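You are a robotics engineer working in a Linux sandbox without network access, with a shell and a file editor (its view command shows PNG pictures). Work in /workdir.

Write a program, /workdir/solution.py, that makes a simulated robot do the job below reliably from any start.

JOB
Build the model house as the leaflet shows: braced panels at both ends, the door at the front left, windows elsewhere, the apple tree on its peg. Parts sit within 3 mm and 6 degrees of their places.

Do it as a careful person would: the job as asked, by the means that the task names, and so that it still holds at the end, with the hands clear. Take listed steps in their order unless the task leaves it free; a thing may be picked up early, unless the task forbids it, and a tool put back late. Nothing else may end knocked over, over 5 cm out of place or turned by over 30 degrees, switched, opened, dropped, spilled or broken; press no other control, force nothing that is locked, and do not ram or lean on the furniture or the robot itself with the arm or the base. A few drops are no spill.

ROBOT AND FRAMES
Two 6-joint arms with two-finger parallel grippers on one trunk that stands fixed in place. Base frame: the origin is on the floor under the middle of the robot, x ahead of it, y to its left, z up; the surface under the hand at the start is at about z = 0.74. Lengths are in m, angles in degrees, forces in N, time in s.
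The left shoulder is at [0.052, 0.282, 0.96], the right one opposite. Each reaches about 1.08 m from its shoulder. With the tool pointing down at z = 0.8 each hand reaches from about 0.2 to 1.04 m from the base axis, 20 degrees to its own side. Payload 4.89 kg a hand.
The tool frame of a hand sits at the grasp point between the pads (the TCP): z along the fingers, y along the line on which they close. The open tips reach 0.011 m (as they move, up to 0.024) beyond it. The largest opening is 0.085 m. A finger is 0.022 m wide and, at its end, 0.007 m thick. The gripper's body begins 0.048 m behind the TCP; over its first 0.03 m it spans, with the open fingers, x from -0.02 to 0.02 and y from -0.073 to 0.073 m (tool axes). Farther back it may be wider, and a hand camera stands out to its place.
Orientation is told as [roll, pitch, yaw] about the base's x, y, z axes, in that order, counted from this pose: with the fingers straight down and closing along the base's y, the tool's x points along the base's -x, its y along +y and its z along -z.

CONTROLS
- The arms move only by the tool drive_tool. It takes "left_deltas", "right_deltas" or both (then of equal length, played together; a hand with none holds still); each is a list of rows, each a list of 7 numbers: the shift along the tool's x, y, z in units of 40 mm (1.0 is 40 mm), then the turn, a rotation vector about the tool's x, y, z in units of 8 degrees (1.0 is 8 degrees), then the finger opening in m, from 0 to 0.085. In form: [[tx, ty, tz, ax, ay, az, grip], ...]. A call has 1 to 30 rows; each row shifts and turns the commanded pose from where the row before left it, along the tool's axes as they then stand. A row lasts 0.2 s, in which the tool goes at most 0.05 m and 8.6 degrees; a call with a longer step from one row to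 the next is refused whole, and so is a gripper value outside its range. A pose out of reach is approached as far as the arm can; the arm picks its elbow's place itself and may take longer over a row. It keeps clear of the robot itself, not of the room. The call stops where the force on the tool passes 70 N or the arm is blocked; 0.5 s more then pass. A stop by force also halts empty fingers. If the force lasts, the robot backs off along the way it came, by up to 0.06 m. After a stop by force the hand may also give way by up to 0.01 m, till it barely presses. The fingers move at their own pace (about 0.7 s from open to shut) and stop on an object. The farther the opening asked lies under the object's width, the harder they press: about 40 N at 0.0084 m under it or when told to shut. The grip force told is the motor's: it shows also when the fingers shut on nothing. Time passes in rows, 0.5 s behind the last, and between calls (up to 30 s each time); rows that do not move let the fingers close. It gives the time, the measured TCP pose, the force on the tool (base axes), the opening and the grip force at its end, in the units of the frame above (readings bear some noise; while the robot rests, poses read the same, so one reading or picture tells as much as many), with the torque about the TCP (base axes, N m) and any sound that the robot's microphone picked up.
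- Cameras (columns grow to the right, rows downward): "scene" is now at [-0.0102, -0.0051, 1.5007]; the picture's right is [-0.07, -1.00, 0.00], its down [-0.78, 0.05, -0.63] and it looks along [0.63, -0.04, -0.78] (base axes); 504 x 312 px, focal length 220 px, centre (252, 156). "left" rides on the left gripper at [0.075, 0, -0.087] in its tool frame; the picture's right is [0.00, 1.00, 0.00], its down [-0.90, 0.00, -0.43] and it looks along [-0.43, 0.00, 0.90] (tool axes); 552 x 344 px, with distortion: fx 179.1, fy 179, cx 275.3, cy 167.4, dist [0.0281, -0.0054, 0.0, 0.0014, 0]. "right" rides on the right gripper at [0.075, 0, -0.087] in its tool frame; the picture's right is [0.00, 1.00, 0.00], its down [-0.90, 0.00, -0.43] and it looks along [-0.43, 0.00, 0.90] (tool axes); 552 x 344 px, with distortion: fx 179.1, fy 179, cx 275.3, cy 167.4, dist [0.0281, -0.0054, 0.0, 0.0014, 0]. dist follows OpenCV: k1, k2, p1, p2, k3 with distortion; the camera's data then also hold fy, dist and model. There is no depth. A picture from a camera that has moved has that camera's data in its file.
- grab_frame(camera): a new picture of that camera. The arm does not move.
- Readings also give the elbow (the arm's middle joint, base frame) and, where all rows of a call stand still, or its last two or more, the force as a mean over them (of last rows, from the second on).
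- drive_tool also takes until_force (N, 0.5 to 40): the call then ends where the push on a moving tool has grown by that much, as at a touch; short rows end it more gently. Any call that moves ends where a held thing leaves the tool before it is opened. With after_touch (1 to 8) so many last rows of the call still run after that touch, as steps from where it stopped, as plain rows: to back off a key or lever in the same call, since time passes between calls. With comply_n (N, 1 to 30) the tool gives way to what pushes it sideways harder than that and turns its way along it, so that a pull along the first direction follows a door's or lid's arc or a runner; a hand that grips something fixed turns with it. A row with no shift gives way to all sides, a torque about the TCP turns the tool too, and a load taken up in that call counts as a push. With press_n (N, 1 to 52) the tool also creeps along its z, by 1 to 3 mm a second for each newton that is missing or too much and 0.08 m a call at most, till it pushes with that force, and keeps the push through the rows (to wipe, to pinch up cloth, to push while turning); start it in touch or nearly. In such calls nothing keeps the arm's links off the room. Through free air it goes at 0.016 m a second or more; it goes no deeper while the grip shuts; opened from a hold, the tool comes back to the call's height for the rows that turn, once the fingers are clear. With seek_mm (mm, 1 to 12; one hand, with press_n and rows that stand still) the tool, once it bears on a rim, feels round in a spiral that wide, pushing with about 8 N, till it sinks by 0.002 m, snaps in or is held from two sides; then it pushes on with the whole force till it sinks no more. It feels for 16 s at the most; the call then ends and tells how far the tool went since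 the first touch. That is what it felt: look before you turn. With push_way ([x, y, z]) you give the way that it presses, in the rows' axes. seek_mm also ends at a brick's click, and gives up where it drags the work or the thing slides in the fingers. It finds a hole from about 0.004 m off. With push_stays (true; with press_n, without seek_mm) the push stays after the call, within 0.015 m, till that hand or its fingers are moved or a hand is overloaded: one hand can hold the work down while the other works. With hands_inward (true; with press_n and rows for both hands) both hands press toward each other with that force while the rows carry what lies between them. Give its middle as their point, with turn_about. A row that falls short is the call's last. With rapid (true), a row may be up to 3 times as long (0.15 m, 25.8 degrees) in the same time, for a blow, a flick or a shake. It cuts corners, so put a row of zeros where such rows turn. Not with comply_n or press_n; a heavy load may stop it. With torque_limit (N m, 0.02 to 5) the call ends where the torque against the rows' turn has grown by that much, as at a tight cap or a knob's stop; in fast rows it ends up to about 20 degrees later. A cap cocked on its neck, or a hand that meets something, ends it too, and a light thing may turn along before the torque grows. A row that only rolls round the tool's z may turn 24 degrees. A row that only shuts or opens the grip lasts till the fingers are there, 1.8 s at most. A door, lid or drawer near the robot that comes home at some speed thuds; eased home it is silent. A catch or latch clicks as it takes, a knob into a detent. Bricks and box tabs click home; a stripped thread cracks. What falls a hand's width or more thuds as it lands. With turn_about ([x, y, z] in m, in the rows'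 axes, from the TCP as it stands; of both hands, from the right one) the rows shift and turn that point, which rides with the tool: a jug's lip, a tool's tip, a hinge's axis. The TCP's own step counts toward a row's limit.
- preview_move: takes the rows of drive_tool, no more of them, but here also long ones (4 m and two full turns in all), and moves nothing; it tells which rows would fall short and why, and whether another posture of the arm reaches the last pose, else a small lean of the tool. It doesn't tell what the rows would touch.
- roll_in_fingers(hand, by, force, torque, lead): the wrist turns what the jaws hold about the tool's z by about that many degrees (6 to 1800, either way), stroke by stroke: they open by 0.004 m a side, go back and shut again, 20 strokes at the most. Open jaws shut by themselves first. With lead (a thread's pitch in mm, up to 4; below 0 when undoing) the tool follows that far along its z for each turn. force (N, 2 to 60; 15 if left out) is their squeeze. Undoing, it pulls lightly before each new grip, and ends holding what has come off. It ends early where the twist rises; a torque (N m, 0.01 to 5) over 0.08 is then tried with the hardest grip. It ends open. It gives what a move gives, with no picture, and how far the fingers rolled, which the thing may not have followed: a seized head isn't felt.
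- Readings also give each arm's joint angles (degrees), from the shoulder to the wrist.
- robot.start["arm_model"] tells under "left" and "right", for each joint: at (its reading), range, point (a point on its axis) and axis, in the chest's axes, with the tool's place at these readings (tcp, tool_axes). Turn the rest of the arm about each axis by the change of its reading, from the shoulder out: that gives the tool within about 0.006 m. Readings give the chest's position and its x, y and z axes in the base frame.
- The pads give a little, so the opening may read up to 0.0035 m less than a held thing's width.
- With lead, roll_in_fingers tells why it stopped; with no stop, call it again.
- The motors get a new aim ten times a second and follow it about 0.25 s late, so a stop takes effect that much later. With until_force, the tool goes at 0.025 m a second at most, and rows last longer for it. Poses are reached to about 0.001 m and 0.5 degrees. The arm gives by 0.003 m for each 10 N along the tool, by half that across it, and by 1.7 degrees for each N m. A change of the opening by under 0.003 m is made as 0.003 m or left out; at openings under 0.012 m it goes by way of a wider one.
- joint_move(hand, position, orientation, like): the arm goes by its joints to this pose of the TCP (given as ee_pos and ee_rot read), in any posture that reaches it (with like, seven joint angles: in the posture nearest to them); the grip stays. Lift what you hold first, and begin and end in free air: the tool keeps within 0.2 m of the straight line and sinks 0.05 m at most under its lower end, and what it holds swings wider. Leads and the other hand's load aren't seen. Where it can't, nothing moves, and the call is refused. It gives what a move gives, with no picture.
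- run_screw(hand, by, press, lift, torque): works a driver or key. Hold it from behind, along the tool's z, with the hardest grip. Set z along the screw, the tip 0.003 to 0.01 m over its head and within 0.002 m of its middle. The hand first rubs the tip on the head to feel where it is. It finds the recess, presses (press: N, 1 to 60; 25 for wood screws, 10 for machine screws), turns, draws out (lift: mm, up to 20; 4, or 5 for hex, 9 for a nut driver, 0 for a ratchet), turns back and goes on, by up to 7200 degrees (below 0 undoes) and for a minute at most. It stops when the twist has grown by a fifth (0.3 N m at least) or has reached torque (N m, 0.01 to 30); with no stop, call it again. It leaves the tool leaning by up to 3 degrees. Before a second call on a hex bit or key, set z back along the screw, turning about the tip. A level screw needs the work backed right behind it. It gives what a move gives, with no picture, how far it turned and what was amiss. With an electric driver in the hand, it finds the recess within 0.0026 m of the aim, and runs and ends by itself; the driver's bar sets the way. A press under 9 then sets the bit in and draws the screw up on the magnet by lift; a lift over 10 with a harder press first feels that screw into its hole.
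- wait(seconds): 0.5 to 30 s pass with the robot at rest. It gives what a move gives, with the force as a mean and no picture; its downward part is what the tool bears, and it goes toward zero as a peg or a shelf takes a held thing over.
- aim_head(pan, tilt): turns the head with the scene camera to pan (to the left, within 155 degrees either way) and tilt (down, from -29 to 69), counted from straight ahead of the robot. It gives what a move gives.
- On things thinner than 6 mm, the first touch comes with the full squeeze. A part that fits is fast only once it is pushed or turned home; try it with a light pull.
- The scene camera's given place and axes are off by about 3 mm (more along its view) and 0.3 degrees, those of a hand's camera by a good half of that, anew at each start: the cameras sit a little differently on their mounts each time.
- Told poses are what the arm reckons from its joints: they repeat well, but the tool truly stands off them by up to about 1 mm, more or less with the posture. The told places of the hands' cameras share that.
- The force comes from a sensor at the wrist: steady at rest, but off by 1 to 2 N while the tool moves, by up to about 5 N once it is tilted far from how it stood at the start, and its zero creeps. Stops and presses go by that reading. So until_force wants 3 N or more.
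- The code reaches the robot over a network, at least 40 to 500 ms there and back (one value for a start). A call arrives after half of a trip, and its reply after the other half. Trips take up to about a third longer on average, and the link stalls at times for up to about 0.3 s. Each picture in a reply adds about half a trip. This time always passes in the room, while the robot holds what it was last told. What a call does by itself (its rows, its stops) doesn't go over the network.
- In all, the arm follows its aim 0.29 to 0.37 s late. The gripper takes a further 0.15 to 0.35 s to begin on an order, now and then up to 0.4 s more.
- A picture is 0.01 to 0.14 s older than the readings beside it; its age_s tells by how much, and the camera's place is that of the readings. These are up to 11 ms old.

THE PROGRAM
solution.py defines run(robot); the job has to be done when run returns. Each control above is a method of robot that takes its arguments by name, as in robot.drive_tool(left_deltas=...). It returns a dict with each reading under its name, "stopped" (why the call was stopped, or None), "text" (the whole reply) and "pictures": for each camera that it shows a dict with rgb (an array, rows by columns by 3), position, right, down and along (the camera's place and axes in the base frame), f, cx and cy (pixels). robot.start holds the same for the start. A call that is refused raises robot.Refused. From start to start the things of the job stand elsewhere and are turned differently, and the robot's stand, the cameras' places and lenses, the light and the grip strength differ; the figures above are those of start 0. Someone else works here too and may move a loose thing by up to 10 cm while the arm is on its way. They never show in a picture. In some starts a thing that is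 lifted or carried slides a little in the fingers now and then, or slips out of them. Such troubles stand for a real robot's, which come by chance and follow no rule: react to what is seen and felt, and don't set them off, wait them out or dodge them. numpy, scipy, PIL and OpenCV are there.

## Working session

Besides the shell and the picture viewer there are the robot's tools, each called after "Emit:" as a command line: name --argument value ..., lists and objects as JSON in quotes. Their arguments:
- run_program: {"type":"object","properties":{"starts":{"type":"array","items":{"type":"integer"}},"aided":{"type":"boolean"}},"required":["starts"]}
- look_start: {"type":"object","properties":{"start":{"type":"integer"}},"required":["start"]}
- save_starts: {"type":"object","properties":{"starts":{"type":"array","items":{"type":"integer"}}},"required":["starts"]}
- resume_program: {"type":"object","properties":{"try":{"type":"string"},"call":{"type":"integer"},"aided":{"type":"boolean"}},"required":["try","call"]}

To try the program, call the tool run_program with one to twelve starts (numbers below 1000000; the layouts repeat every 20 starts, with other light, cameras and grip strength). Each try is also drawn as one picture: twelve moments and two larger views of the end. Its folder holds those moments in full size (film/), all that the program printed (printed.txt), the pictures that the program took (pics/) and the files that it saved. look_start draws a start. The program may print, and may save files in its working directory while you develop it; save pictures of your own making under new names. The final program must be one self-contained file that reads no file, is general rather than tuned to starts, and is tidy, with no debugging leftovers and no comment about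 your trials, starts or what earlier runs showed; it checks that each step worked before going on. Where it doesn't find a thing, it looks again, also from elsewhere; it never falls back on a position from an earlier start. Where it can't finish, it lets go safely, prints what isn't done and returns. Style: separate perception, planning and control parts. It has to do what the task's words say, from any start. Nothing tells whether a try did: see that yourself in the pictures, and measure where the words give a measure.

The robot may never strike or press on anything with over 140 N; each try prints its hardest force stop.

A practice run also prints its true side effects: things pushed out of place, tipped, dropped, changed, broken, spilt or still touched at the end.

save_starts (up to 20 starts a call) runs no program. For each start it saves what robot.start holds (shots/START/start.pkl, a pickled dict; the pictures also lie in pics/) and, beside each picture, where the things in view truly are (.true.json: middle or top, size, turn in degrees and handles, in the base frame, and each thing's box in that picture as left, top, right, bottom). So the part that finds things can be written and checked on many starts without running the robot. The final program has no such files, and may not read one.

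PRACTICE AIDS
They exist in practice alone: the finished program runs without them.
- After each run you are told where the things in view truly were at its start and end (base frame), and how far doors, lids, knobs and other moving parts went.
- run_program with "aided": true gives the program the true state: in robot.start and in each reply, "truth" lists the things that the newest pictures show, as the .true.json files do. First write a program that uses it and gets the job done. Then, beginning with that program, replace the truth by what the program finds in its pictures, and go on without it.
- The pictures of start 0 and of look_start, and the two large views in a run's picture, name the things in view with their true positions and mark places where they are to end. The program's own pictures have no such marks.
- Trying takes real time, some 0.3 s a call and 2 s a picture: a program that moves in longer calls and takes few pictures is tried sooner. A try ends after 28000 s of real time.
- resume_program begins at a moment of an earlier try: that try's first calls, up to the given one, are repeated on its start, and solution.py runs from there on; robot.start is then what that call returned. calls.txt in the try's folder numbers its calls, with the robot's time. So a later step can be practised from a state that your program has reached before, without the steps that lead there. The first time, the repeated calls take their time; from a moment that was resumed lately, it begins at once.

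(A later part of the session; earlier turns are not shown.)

```bash
cd /workdir && md5sum solution.py && ls runs/026_start3019 && ls runs/026_start3019/pics | wc -l && grep -n -vE "drive_tool$|grab_frame$" runs/026_start3019/calls.txt; sed -n '395,560p' runs/026_start3019/calls.txt | tr '\n' ';' | sed 's/ s drive_tool/d/g; s/ s grab_frame/G/g'
```

```text
5d2bacc5d1fa999455ada8d17ea4f0ca  solution.py
calls.txt
film
film.png
pics
printed.txt
solution.py
412
428:428 973.2 s wait
526:526 1276.4 s wait
395 891.4d;396 891.6G;397 896.6d;398 896.8G;399 904.3d;400 911.9d;401 913.0d;402 913.3G;403 919.7d;404 920.0G;405 924.5d;406 924.8G;407 926.3d;408 928.6d;409 930.3d;410 934.1d;411 934.3G;412 937.3d;413 939.3d;414 941.0d;415 942.1d;416 942.4G;417 944.4d;418 951.5d;419 951.8G;420 957.2d;421 957.5G;422 961.8d;423 962.0G;424 963.5d;425 966.0d;426 967.9d;427 970.9d;428 973.2 s wait;429 980.3d;430 980.5G;431 985.3d;432 985.5G;433 990.4d;434 990.7G;435 995.4d;436 995.6G;437 1009.6d;438 1012.7d;439 1013.0G;440 1017.7d;441 1017.9G;442 1022.8d;443 1023.1G;444 1027.8d;445 1028.0G;446 1040.3d;447 1040.5G;448 1047.3d;449 1047.5G;450 1051.8d;451 1052.1G;452 1053.8d;453 1059.3d;454 1059.6G;455 1064.1d;456 1064.4G;457 1069.5d;458 1069.7G;459 1074.4d;460 1074.7G;461 1087.1d;462 1090.6d;463 1090.8G;464 1095.5d;465 1095.8G;466 1100.7d;467 1100.9G;468 1105.6d;469 1105.8G;470 1117.1d;471 1117.3G;472 1124.7d;473 1125.8d;474 1126.1G;475 1130.4d;476 1130.6G;477 1132.0d;478 1134.5d;479 1136.0d;480 1141.0d;481 1142.1d;482 1142.3G;483 1144.2d;484 1145.8d;485 1146.9d;486 1147.2G;487 1148.9d;488 1151.0d;489 1152.5d;490 1153.8d;491 1154.0G;492 1160.4d;493 1161.5d;494 1169.2d;495 1171.5d;496 1174.5d;497 1175.6d;498 1182.6d;499 1189.5d;500 1189.8G;501 1194.5d;502 1194.7G;503 1199.6d;504 1199.8G;505 1204.5d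;506 1204.8G;507 1217.4d;508 1220.9d;509 1221.1G;510 1225.8d;511 1226.1G;512 1231.0d;513 1231.2G;514 1236.0d;515 1236.2G;516 1257.0d;517 1257.3G;518 1261.6d;519 1261.8G;520 1263.3d;521 1265.6d;522 1267.1d;523 1270.0d;524 1271.5d;525 1274.1d;526 1276.4 s wait;527 1277.7d;528 1279.0d;529 1280.5d;530 1284.0d;531 1284.2G;532 1288.9d;533 1289.1G;534 1294.0d;535 1294.3G;536 1299.0d;537 1299.2G;538 1311.7d;539 1315.0d;540 1315.2G;541 1319.9d;542 1320.2G;543 1324.9d;544 1325.1G;545 1329.8d;546 1330.1G;547 1343.0d;548 1346.1d;549 1346.3G;550 1351.0d;551 1351.3G;552 1356.2d;553 1356.4G;554 1361.1d;555 1361.4G;556 1373.1d;557 1373.3G;558 1377.8d;559 1378.0G;560 1379.5d;
```

View /workdir/runs/026_start3019/film.png

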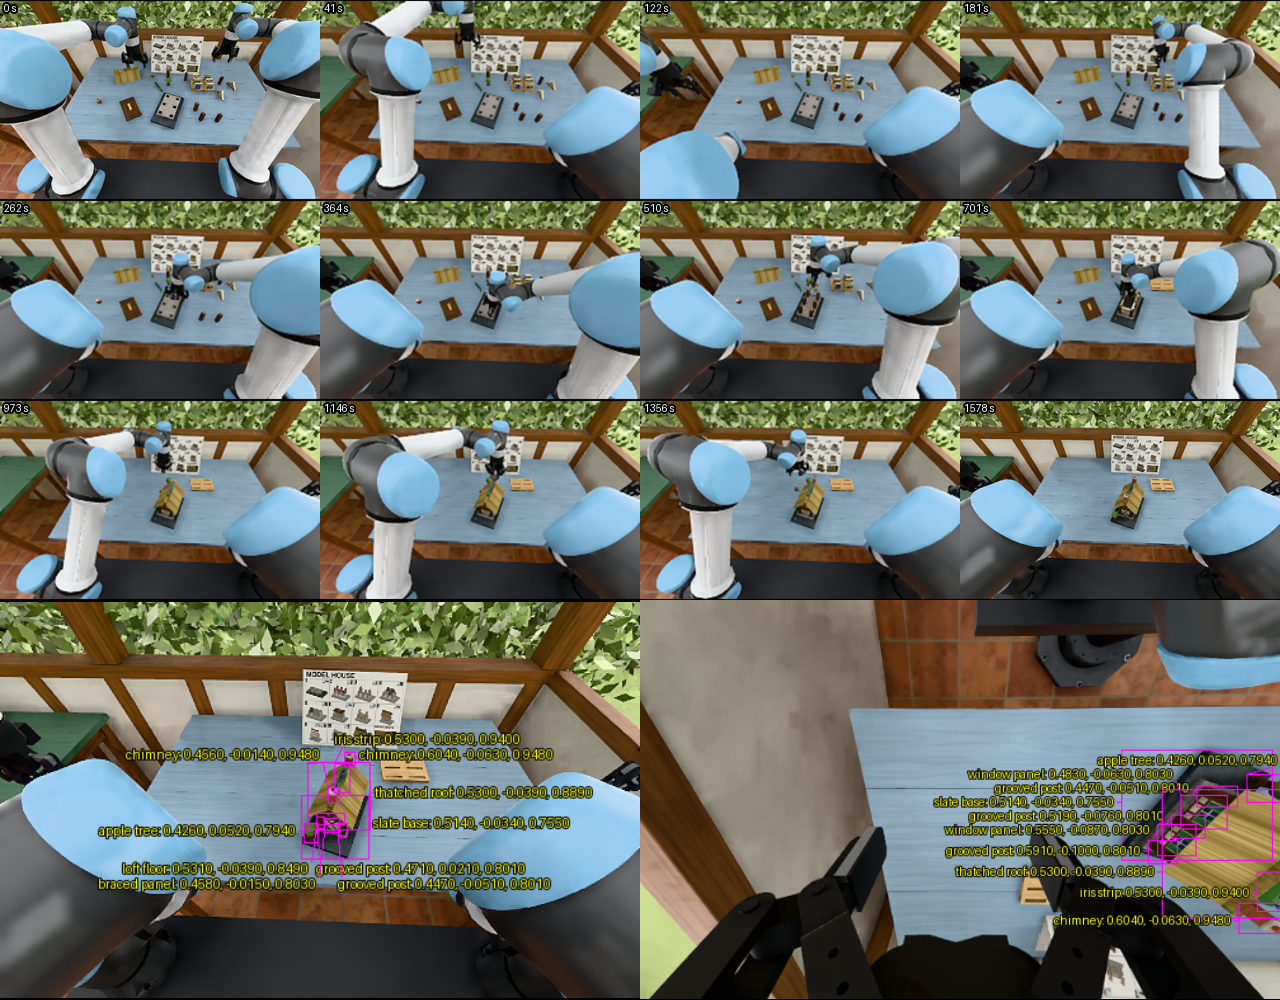

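```bash
cd /workdir; md5sum solution.py; ls runs/026_start3019 | head; cat runs/026_start3019/printed.txt; sed -n 505,545p runs/026_start3019/calls.txt | cut -c1-400
```

```text
5d2bacc5d1fa999455ada8d17ea4f0ca  solution.py
calls.txt
film
film.png
pics
printed.txt
solution.py
Looking again: the chimney slipped out of the fingers.
Looking again: the chimney is not where it should be.
Looking again: the chimney had to be drawn into the open.
Looking again: the chimney slipped out of the fingers.
Looking again: the left hand did not get where it was sent.
The house is built.
505 1204.5 s drive_tool
506 1204.8 s grab_frame
507 1217.4 s drive_tool
508 1220.9 s drive_tool
509 1221.1 s grab_frame
510 1225.8 s drive_tool
511 1226.1 s grab_frame
512 1231.0 s drive_tool
513 1231.2 s grab_frame
514 1236.0 s drive_tool
515 1236.2 s grab_frame
516 1257.0 s drive_tool
517 1257.3 s grab_frame
518 1261.6 s drive_tool
519 1261.8 s grab_frame
520 1263.3 s drive_tool
521 1265.6 s drive_tool
522 1267.1 s drive_tool
523 1270.0 s drive_tool
524 1271.5 s drive_tool
525 1274.1 s drive_tool
526 1276.4 s wait
527 1277.7 s drive_tool
528 1279.0 s drive_tool
529 1280.5 s drive_tool
530 1284.0 s drive_tool
531 1284.2 s grab_frame
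532 1288.9 s drive_tool
533 1289.1 s grab_frame
534 1294.0 s drive_tool
535 1294.3 s grab_frame
536 1299.0 s drive_tool
537 1299.2 s grab_frame
538 1311.7 s drive_tool
539 1315.0 s drive_tool
540 1315.2 s grab_frame
541 1319.9 s drive_tool
542 1320.2 s grab_frame
543 1324.9 s drive_tool
544 1325.1 s grab_frame
545 1329.8 s drive_tool
```

```bash
cd /workdir; wc -l src/*.py; cat src/e_control.py
```

```text
   334 src/a_geometry.py
    35 src/b2_colours.py
   188 src/b_kit.py
   214 src/c2_search.py
   267 src/c3_scene.py
   287 src/c_perception.py
   378 src/d2_planning.py
    57 src/d_kinematics.py
   115 src/e_control.py
   418 src/f_job.py
    86 src/z_debug.py
  2379 total


# =============================================================================
# Control
# =============================================================================

class Mishap(Exception):
    """A step went otherwise than planned; the things named have to be looked at again."""

    def __init__(self, text, *things, place=None):
        super().__init__(text)
        self.things = [thing for thing in things if thing]
        self.place = self.things[0].middle() if place is None else place


class Stuck(Exception):
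    """The job cannot be finished."""


class Arm:
    """One arm with its hand and camera. While it has a load, hold is that part's pose in the tool."""

    def __init__(self, robot, side):
        self.robot, self.side, self.sign = robot, side, 1 if side == "left" else -1
        self.linkage = Linkage(robot.start["arm_model"][side], np.array(robot.start["chest position"]))
        self.home = tool_pose((0.33, 0.58 * self.sign, 1.1), (0, 0, 0))
        self.mount, self.opening = np.eye(4), WIDEST
        self.load = self.grip = self.hold = None
        self.read(robot.start)

    def read(self, reply):
        self.pose = tool_pose(reply[f"{self.side}_ee_pos"], reply[f"{self.side}_ee_rot"])
        self.width = reply[f"{self.side}_width"]
        if self.load:
            self.load.pose = self.pose @ self.hold

    def hand(self):
        return Thing(hand_at(self.width), self.pose)

    def near(self, goal, distance, angle=180):
        return np.linalg.norm(self.pose[:3, 3] - goal[:3, 3]) < distance and turn_between(self.pose, goal) < angle

    def drive(self, goals, stride=0.045, **options):
        """Drives the tool through poses, and gives the reason if it was stopped."""
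        rows, last = [], self.pose
        for goal in goals:
            count = 1 + int(max(np.linalg.norm(goal[:3, 3] - last[:3, 3]) / stride, turn_between(last, goal) / 8.4))
            poses = [blend(last, goal, share) for share in np.linspace(0, 1, count + 1)]
            for before, after in zip(poses, poses[1:]):
                step = inverse(before) @ after
                rows.append([*step[:3, 3] / 0.04, *turn_vector(step[:3, :3]) / 8, self.opening])
            last = goal
        for first in range(0, len(rows), 30):
            width = self.width
            reply = self.robot.drive_tool(**{f"{self.side}_deltas": np.array(rows[first:first + 30]).tolist()},
                                          **options)
            self.read(reply)
            if self.load and (self.width < width - 0.003 or "left the tool" in (reply["stopped"] or "")):
                self.report_slip()
            if reply["stopped"]:
                return reply["stopped"]
        return None

    def report_slip(self):
        """Gives up a load that has slipped; if the fingers have caught it again, it is set down on the spot."""
        part, place = self.load, self.load.middle()
        self.load = part.pose = None
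        self.read(self.robot.wait(seconds=1.5))
        if self.width > 0.002:
            self.set_down()
        raise Mishap(f"the {part.kind.name} slipped out of the fingers", part, place=place)

    def go(self, *goals):
        """Moves through free air; if it can't get there, it goes back the way it came."""
        way = [self.pose, *goals]
        stopped = self.drive(goals)
        if not stopped and not self.near(goals[-1], 0.002, 1) and self.near(goals[-1], 0.02, 8):
            stopped = self.drive(goals[-1:], until_force=8)
        if stopped or not self.near(goals[-1], 0.005, 3):
            place = self.pose[:3, 3]
            nearest = np.argmin([np.linalg.norm(p[:3, 3] - place) + MM * turn_between(p, self.pose) for p in way])
            self.drive(way[:max(nearest, 1)][::-1])
            raise Mishap(f"the {self.side} hand did not get where it was sent", self.load, place=place)

    def feel(self, *goals, stride=0.004, force=4):
        """Moves gently until it gets there or touches something; true at a touch."""
        return self.drive(goals, stride, until_force=force) is not None

    def set_fingers(self, opening):
        self.opening = float(opening)
        self.drive([self.pose])

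    def close_on(self, part, grip):
        self.set_fingers(0)
        if abs(self.width - grip.width) > 0.0035:
            self.grip = grip
            self.release()
            raise Mishap(f"the fingers did not close on the {part.kind.name} as planned", part)
        off = (inverse(self.pose) @ part.pose @ grip.pose)[:3, 3]
        self.load, self.grip, self.hold = part, grip, shifted(inverse(grip.pose), off * (1, 0, 1))

    def release(self, farther=0.0):
        """Opens the fingers and draws them back from the part."""
        self.load = None
        self.set_fingers(min(WIDEST, max(self.grip.opening, self.width + 0.008)))
        self.go(backed(self.pose, self.grip.retreat + farther))

    def set_down(self):
        """Lowers the hand until what it holds rests on something, and lets go."""
        self.feel(raised(self.pose, TABLE_Z + 0.02 - self.pose[2, 3]), stride=0.005)
        self.release()

    def look(self, others):
        picture = self.robot.grab_frame(camera=self.side)["pictures"][self.side]
        return View(picture, self.mount, [self.hand(), *others])
```

```bash
cd /workdir; cat src/f_job.py
```

```text
class Hands:
    """The skills of the two arms: looking, taking, inserting, setting down and handing over."""

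    SURVEY = ((0.50, 0.42, 8), (0.78, 0.45, 5), (0.72, 0.10, 5), (0.50, 0.10, 8))
    # Where a part is lowered in turn while it lands on the edge of its seat: along and across the pads, in mm.
    PROBES = ((0, 0), (-0.4, 0), (0, 0), (-0.8, 0), (0, 0.6), (0, -0.6), (0.7, 0), (-0.7, 0.5), (-0.7, -0.5),
              (0, 0), (-1.4, 0), (0.7, 0.6), (0.7, -0.6), (1.4, 0), (0, 1.3), (0, -1.3), (-2.3, 0), (2.3, 0))

    def __init__(self, robot, scene):
        self.arms = [Arm(robot, "right"), Arm(robot, "left")]
        self.scene = scene
        self.planner = Planner(scene, self.arms)

    def other(self, arm):
        return self.arms[1 - self.arms.index(arm)]

    def travel(self, arm, goal, opening=None, alone=True):
        """Takes a hand to a pose by a safe route, with the other arm out of the way unless it is needed."""
        other = self.other(arm)
        if alone:
            self.park(other)
        route = self.planner.route(arm, goal, [other.hand()])
        if opening is not None and not arm.load:
            if opening > arm.opening and not arm.near(route[0], 0.002):
                arm.go(route[0])
            arm.opening = float(opening)
        arm.go(*route)

    def park(self, arm):
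        if not arm.near(arm.home, 0.02):
            self.travel(arm, arm.home, alone=False)

    def look(self, arm):
        return arm.look([self.other(arm).hand()])

    def survey(self, shift):
        """Pictures of the whole table from above."""
        views = []
        for arm in self.arms:
            for x, y, pitch in self.SURVEY:
                self.travel(arm, tool_pose((x - shift, (y + shift) * arm.sign, 1.08), (0, pitch, 0)), WIDEST)
                views.append(self.look(arm))
        return views

    def look_around(self, point, distance=0.24, arm=None, **options):
        """Close pictures of a place from several sides, by the arm that can get round it best."""
        nearest = sorted([arm] if arm else self.arms, key=lambda a: np.linalg.norm(point - a.linkage.foot))
        rounds = [(a, list(self.planner.viewpoints(a, point, distance, **options))) for a in nearest]
        arm, tools = max(rounds, key=lambda r: len(r[1]))
        views = []
        for tool in tools:
            self.travel(arm, tool, WIDEST)
            views.append(self.look(arm))
        return views

    def measure(self, views, *things):
        for thing in things:
            if not self.scene.follow(thing, views):
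                raise Mishap(f"the {thing.kind.name} is not where it should be", thing)

    def check_around(self, views, point):
        """Makes sure that the things near a point are still in their places."""
        doubted = [t for t in self.scene.doubted(views) if np.linalg.norm(t.middle() - point) < 0.2]
        doubted = [t for t in doubted if all(t is not arm.load for arm in self.arms)]
        if doubted:
            raise Mishap(f"the {doubted[0].kind.name} has been moved", *doubted)

    def measure_load(self, arm, doubt=1.0):
        """Measures how the part sits in the fingers, and gives the picture; with little doubt only slides count."""
        view = self.look(arm).expect(self.scene.backdrop([arm.load]))
        if self.scene.lost(arm.load, view):
            arm.set_fingers(0)
        sway = 2.0 if arm.load.kind is TREE else 0.25
        steady = doubt * np.array([0.4 * MM, 0.25 * MM, 0.4 * MM, sway, sway, 0.2])
        arm.load.pose = find_held(arm.load.shape, arm.pose @ arm.hold, view,
                                  arm.pose[:3, :3], carry(arm.pose, arm.grip.contact), steady)
        arm.hold = inverse(arm.pose) @ arm.load.pose
        return view

    def take(self, part, move):
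        """Grips a part; false if a close look shows that the move has to be planned anew."""
        scene, arm, grip, before = self.scene, move.arm, move.grip, part.pose
        above, views = backed(part.pose @ grip.pose, grip.retreat), []
        for tool in (self.planner.side_view(arm, above), above):
            if tool is not None:
                self.travel(arm, tool, grip.opening)
                views.append(self.look(arm))
        self.measure(views, *scene.carrier(part), part)
        self.check_around(views[-1:], part.middle())
        if np.linalg.norm(part.pose[:3, 3] - before[:3, 3]) > 0.006 or turn_between(part.pose, before) > 6:
            return False
        if not self.planner.hand_fits(scene.relief(scene.with_load(part)).widened(0.001), grip, part.pose @ grip.pose):
            return False
        self.reach_for(arm, part, grip)
        scene.free(part)
        scene.cornered.discard(part)
        return True

    @staticmethod
    def reach_for(arm, part, grip):
        tool = part.pose @ grip.pose
        arm.go(backed(tool, grip.retreat - 0.01))
        if arm.feel(backed(tool, grip.retreat - 0.014), tool, stride=0.005) and not arm.near(tool, 0.003):
            arm.go(backed(arm.pose, grip.retreat))
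            raise Mishap(f"the fingers met something on their way to the {part.kind.name}", part)
        arm.close_on(part, grip)

    @staticmethod
    def lower(arm, goal, entry):
        """Lines the load up just above its seat and lowers it until it bears on something; gives its height then."""
        part, tool = arm.load, goal @ inverse(arm.hold)
        if not (arm.feel(raised(tool, entry + 0.007), stride=0.005)
                or arm.feel(raised(tool, entry + 0.0035), raised(tool, -0.01))):
            raise Mishap(f"nothing bears the {part.kind.name} at its place", part)
        if SEATED < part.pose[2, 3] - goal[2, 3] < entry - 0.003:
            arm.drive([arm.pose] * 8, press_n=7, comply_n=2)
        return part.pose[2, 3] - goal[2, 3]

    def insert(self, arm, seat, twin):
        """Brings the load into its seat, as that twin of its pose."""
        scene, part = self.scene, arm.load
        self.travel(arm, raised(scene.target(seat) @ twin @ inverse(arm.hold), seat.entry + HOVER))
        for count, (along, across) in enumerate(self.PROBES):
            views = [self.measure_load(arm, 0.05 if count else 1.0)]
            self.measure(views, scene.base)
            self.check_around(views, part.middle())
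            goal, tool = scene.target(seat) @ twin, arm.pose
            offset = along * np.cross(tool[:3, 1], tool[:3, 2] * UP) / max(abs(tool[2, 2]), 0.5) + across * tool[:3, 1]
            if part.pose[2, 3] - goal[2, 3] < seat.entry + 0.004:
                arm.go(raised(tool, goal[2, 3] + seat.entry + 0.01 - part.pose[2, 3]))
            height = self.lower(arm, shifted(goal, MM * offset * (1, 1, 0)), seat.entry)
            if height < SEATED:
                return
            arm.go(raised(arm.pose, max(seat.entry + 0.012 - height, 0.005)))
        raise Mishap(f"the {part.kind.name} does not go into its place", part, scene.base)

    def install(self, part, seat, move):
        scene, arm = self.scene, move.arm
        twin = inverse(scene.target(seat)) @ move.goal
        self.travel(arm, raised(move.goal @ move.grip.pose, max(seat.entry + HOVER, 0.05)), WIDEST)
        self.measure([self.look(arm)], scene.base, *(scene.seated[s] for s in seat.on))
        if not self.take(part, move):
            return
        self.insert(arm, seat, twin)
        part.pose, scene.seated[seat] = scene.target(seat) @ twin, part
        arm.release()
        self.measure([self.look(arm)], scene.base, part)

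    def adjust(self, part, seat, move):
        """Sets a seated part a little way along in its seat, with all that it holds up."""
        arm, way, group = move.arm, move.goal[:3, 3] - part.pose[:3, 3], self.scene.with_load(part)
        self.planner.failures[part, "adjusted"] += 1
        if not self.take(part, move):
            return
        goals = [shifted(member.pose, way) for member in group]
        for _ in range(6):
            arm.go(raised(arm.pose, 0.012))
            self.lower(arm, goals[0], SEATED)
            if np.linalg.norm((part.pose - goals[0])[:2, 3]) < 0.55 * MM:
                break
        for member, goal in zip(group, goals):
            member.pose = goal
        self.scene.seated[seat] = part
        arm.release()

    def put_down(self, arm, goal):
        """Sets the load down on the table."""
        part = arm.load
        self.travel(arm, raised(goal @ inverse(arm.hold), 0.03))
        self.measure_load(arm)
        arm.feel(raised(goal @ inverse(arm.hold), 0.012), raised(goal @ inverse(arm.hold), -0.008), force=3.5)
        part.pose = shifted(goal, (part.pose[:3, 3] - goal[:3, 3]) * (1, 1, 0))
        arm.release()

    def hand_over(self, part, move):
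        """Passes the load of the move's first arm to the second one."""
        giver, taker, grip = move.arm, move.then.arm, move.then.grip
        self.travel(giver, move.goal @ inverse(giver.hold))
        self.measure_load(giver)
        self.travel(taker, backed(part.pose @ grip.pose, grip.retreat + 0.08), grip.opening, alone=False)
        taker.go(backed(part.pose @ grip.pose, grip.retreat))
        try:
            giver.set_fingers(0)
            self.measure([self.look(taker)], part)
            self.reach_for(taker, part, grip)
        except Mishap:
            taker.go(backed(taker.pose, 0.08))
            raise
        giver.release(0.08)

    def shift(self, part, move):
        """Carries out a move that ends on the table."""
        if not self.take(part, move):
            return
        if move.then:
            self.hand_over(part, move)
            move = move.then
        self.put_down(move.arm, move.goal)
        self.measure([self.look(move.arm)], part)

    def drag(self, part, move):
        """Draws a part that can't be gripped a little way along, under the shut fingers."""
        arm, way = move.arm, move.goal[:3, 3] - part.pose[:3, 3]
        self.planner.failures[part, "dragged"] += 1
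        self.travel(arm, raised(move.grip.pose, 0.02), 0)
        if arm.feel(raised(move.grip.pose, -0.006), force=3):
            arm.drive([arm.pose, shifted(arm.pose, way)], 0.005, press_n=4, push_way=(-UP @ arm.pose[:3, :3]).tolist())
        arm.go(raised(arm.pose, 0.04))
        raise Mishap(f"the {part.kind.name} had to be drawn into the open", part)

    def unload(self):
        """Sets down whatever the hands hold; where no free place is in reach, right below them."""
        for arm in self.arms:
            if arm.load and self.other(arm).load:
                arm.release(0.08)
            if arm.load:
                goal = self.planner.resting_place(arm)
                if goal is None:
                    arm.set_down()
                else:
                    self.put_down(arm, goal)


class Builder:
    """Does the job step by step, and takes stock whenever a step goes wrong."""

    SHIFTS = (0.0, 0.12, -0.04)
    MOST_STEPS = 250

    def __init__(self, robot):
        self.scene = Scene()
        self.hands = Hands(robot, self.scene)
        self.planner = self.hands.planner
        self.chores = [self.first_look, *(functools.partial(self.calibrate, arm) for arm in self.hands.arms[::-1]),
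                       self.read_rack]
        self.mishaps = []

    def first_look(self):
        """Finds the table and what stands on it."""
        scene, views = self.scene, []
        for shift in self.SHIFTS:
            views += self.hands.survey(shift)
            scene.table = find_table(views)
            if scene.table:
                scene.search(views, fallen=False)
            if all(thing.pose is not None for thing in (scene.leaflet, scene.base, scene.rack)):
                return
        raise Stuck("the base, the rack or the leaflet is not to be seen")

    def calibrate(self, arm):
        """Finds how a hand's camera sits on its mount, from pictures of the base."""
        base = self.scene.base
        views = self.hands.look_around(base.middle(), 0.21, arm, lean=0)
        views += self.hands.look_around(base.middle(), 0.3, arm, yaws=(-90, 0, 90), lean=20)
        if len(views) < 3:
            return
        for view in views:
            view.expect(self.scene.backdrop([base]))
        mount, pose = find_mount(base.shape, base.pose, views)
        for view in views:
            view.pose = view.told @ mount
        if min(edge_share(base.shape, pose, [view]) for view in views) < 0.5:
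            raise Mishap("the base is not where it should be", base)
        arm.mount = mount
        self.scene.move(base, pose)

    def read_rack(self):
        """Finds which panel stands where in the rack."""
        scene = self.scene
        views = self.hands.look_around(scene.rack.middle(), 0.28, lean=20)
        self.hands.measure(views, scene.rack)
        scene.sort_panels(views)

    def search(self):
        """Looks all over the table for what is missing."""
        scene = self.scene
        found, views = [], []
        for shift in self.SHIFTS:
            views += self.hands.survey(shift)
            scene.table = find_table(views) or scene.table
            found += scene.review(views)
            if not scene.missing():
                return self.examine(found)
        if scene.base.pose is not None:
            views = self.hands.look_around(scene.base.middle(), 0.22, yaws=range(-150, 180, 60), lean=-10)
            found += scene.review(views)
        if scene.missing():
            raise Stuck(f"the {scene.missing()[0].kind.name} is nowhere to be seen")
        return self.examine(found)

    def examine(self, things):
        """Searches anew in close pictures for things that were found somewhere else, until two results agree."""
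        scene = self.scene
        for thing in (thing for thing in things if thing.pose is not None):
            for distance in (0.22, 0.19, 0.25):
                before, middle = thing.pose, thing.middle()
                scene.forget(thing)
                scene.review(self.hands.look_around(middle, distance))
                if thing.pose is None or lie_alike(thing.shape, before, thing.pose):
                    break

    def take_stock(self, mishap):
        """Frees the hands and finds out what has changed around the place of a mishap."""
        scene = self.scene
        self.hands.unload()
        place = next((t.middle() for t in mishap.things if t.pose is not None), mishap.place)
        place = np.array([*place[:2], (scene.relief().level(place) + TABLE_Z) / 2])
        found = scene.review(self.hands.look_around(place, 0.27), mishap.things)
        self.examine(found)

    def advance(self):
        """Brings the next part of the leaflet into place, or does what has to come before that."""
        scene, planner = self.scene, self.planner
        seat = next(s for s in SEATS if s not in scene.seated)
        strays = scene.strays()
        if seat.kind in (RIDGE, TREE) and not strays and self.centre_roof():
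            return None
        parts = strays[:1] or sorted((p for p in scene.loose() if p.kind is seat.kind),
                                     key=lambda p: np.linalg.norm(p.middle() - scene.base.middle()))
        for part in parts:
            if part.kind is seat.kind and len(strays) < 2:
                move = planner.direct(part, twins(seat.kind, scene.target(seat)), seat.entry + HOVER, 31)
                if move:
                    return self.attempt(self.hands.install, part, move, seat=seat)
        for part in strays or parts:
            move = planner.rearrangement(part)
            if move:
                return self.attempt(self.hands.shift, part, move)
        for part in strays or parts:
            blocker, drag = planner.blocker(part), planner.dragging(part)
            move = blocker and planner.rearrangement(blocker)
            if drag and (not move or blocker in scene.seated.values()):
                return self.attempt(self.hands.drag, part, drag)
            if move:
                scene.cornered.add(part)
                return self.attempt(self.hands.shift, blocker, move)
        raise Stuck(f"there is no way to grip the {(strays or parts)[0].kind.name}")

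    def centre_roof(self):
        """Inspects the house and sets the roof right, which has play on the gables; false if it lies well."""
        scene = self.scene
        self.inspect()
        seat, roof = next((seat, part) for seat, part in scene.seated.items() if seat.kind is ROOF)
        offsets = np.array([scene.offset(part) for part in scene.with_load(roof)])
        if (np.linalg.norm(offsets, axis=1).max() < 1.5 * MM or np.linalg.norm(offsets.mean(0)) < 0.9 * MM
                or self.planner.failures[roof, "adjusted"] > 4):
            return False
        move = self.planner.direct(roof, np.array([shifted(roof.pose, -offsets.mean(0))]))
        if move:
            self.attempt(self.hands.adjust, roof, move, seat=seat)
        return move is not None

    def attempt(self, skill, part, move, **details):
        """Carries out a move; the planner will shy from its grips and arms if they keep failing."""
        try:
            skill(part, move=move, **details)
        except Mishap:
            for leg in filter(None, (move, move.then)):
                self.planner.failures.update([(part, leg.grip), (part, leg.arm)])
            raise

    def inspect(self):
        """Looks at the house from all sides, and measures the seated parts that are in sight."""
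        scene = self.scene
        views = self.hands.look_around(scene.base.middle() + 0.07 * UP, 0.3, lean=25)
        self.hands.measure(views, scene.base, *(p for p in scene.seated.values() if p not in scene.covered()))

    def sign_off(self):
        """Holds the latest measures against the tolerance."""
        for seat, part in self.scene.seated.items():
            if part not in self.scene.covered() and not self.scene.sits(part, seat):
                raise Stuck(f"the {part.kind.name} sits too far off its place")

    def build(self):
        scene = self.scene
        for _ in range(self.MOST_STEPS):
            try:
                if self.mishaps:
                    self.take_stock(self.mishaps[-1])
                    self.mishaps.pop()
                elif scene.missing() and self.chores[:1] != [self.first_look] and (
                        not self.chores or scene.base.pose is None or scene.rack.pose is None):
                    self.search()
                elif self.chores:
                    self.chores[0]()
                    self.chores.pop(0)
                elif len(scene.seated) < len(SEATS):
                    self.advance()
                elif not self.centre_roof():
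                    return self.sign_off()
            except Mishap as mishap:
                print(f"Looking again: {mishap}.")
                self.mishaps = self.mishaps[-2:] + [mishap]
        raise Stuck("too many steps went wrong")

    def withdraw(self):
        """Leaves both hands empty and clear of the table."""
        for _ in range(3):
            with contextlib.suppress(Mishap):
                self.hands.unload()
                for arm in self.hands.arms:
                    self.hands.park(arm)
                return


def run(robot):
    builder = Builder(robot)
    try:
        builder.build()
        print("The house is built.")
    except (Stuck, robot.Refused) as reason:
        print(f"Stopped: {reason}.")
        for name, count in collections.Counter(s.kind.name for s in SEATS if s not in builder.scene.seated).items():
            print(f"Not in place: {count} x {name}.")
    finally:
        builder.withdraw()
```

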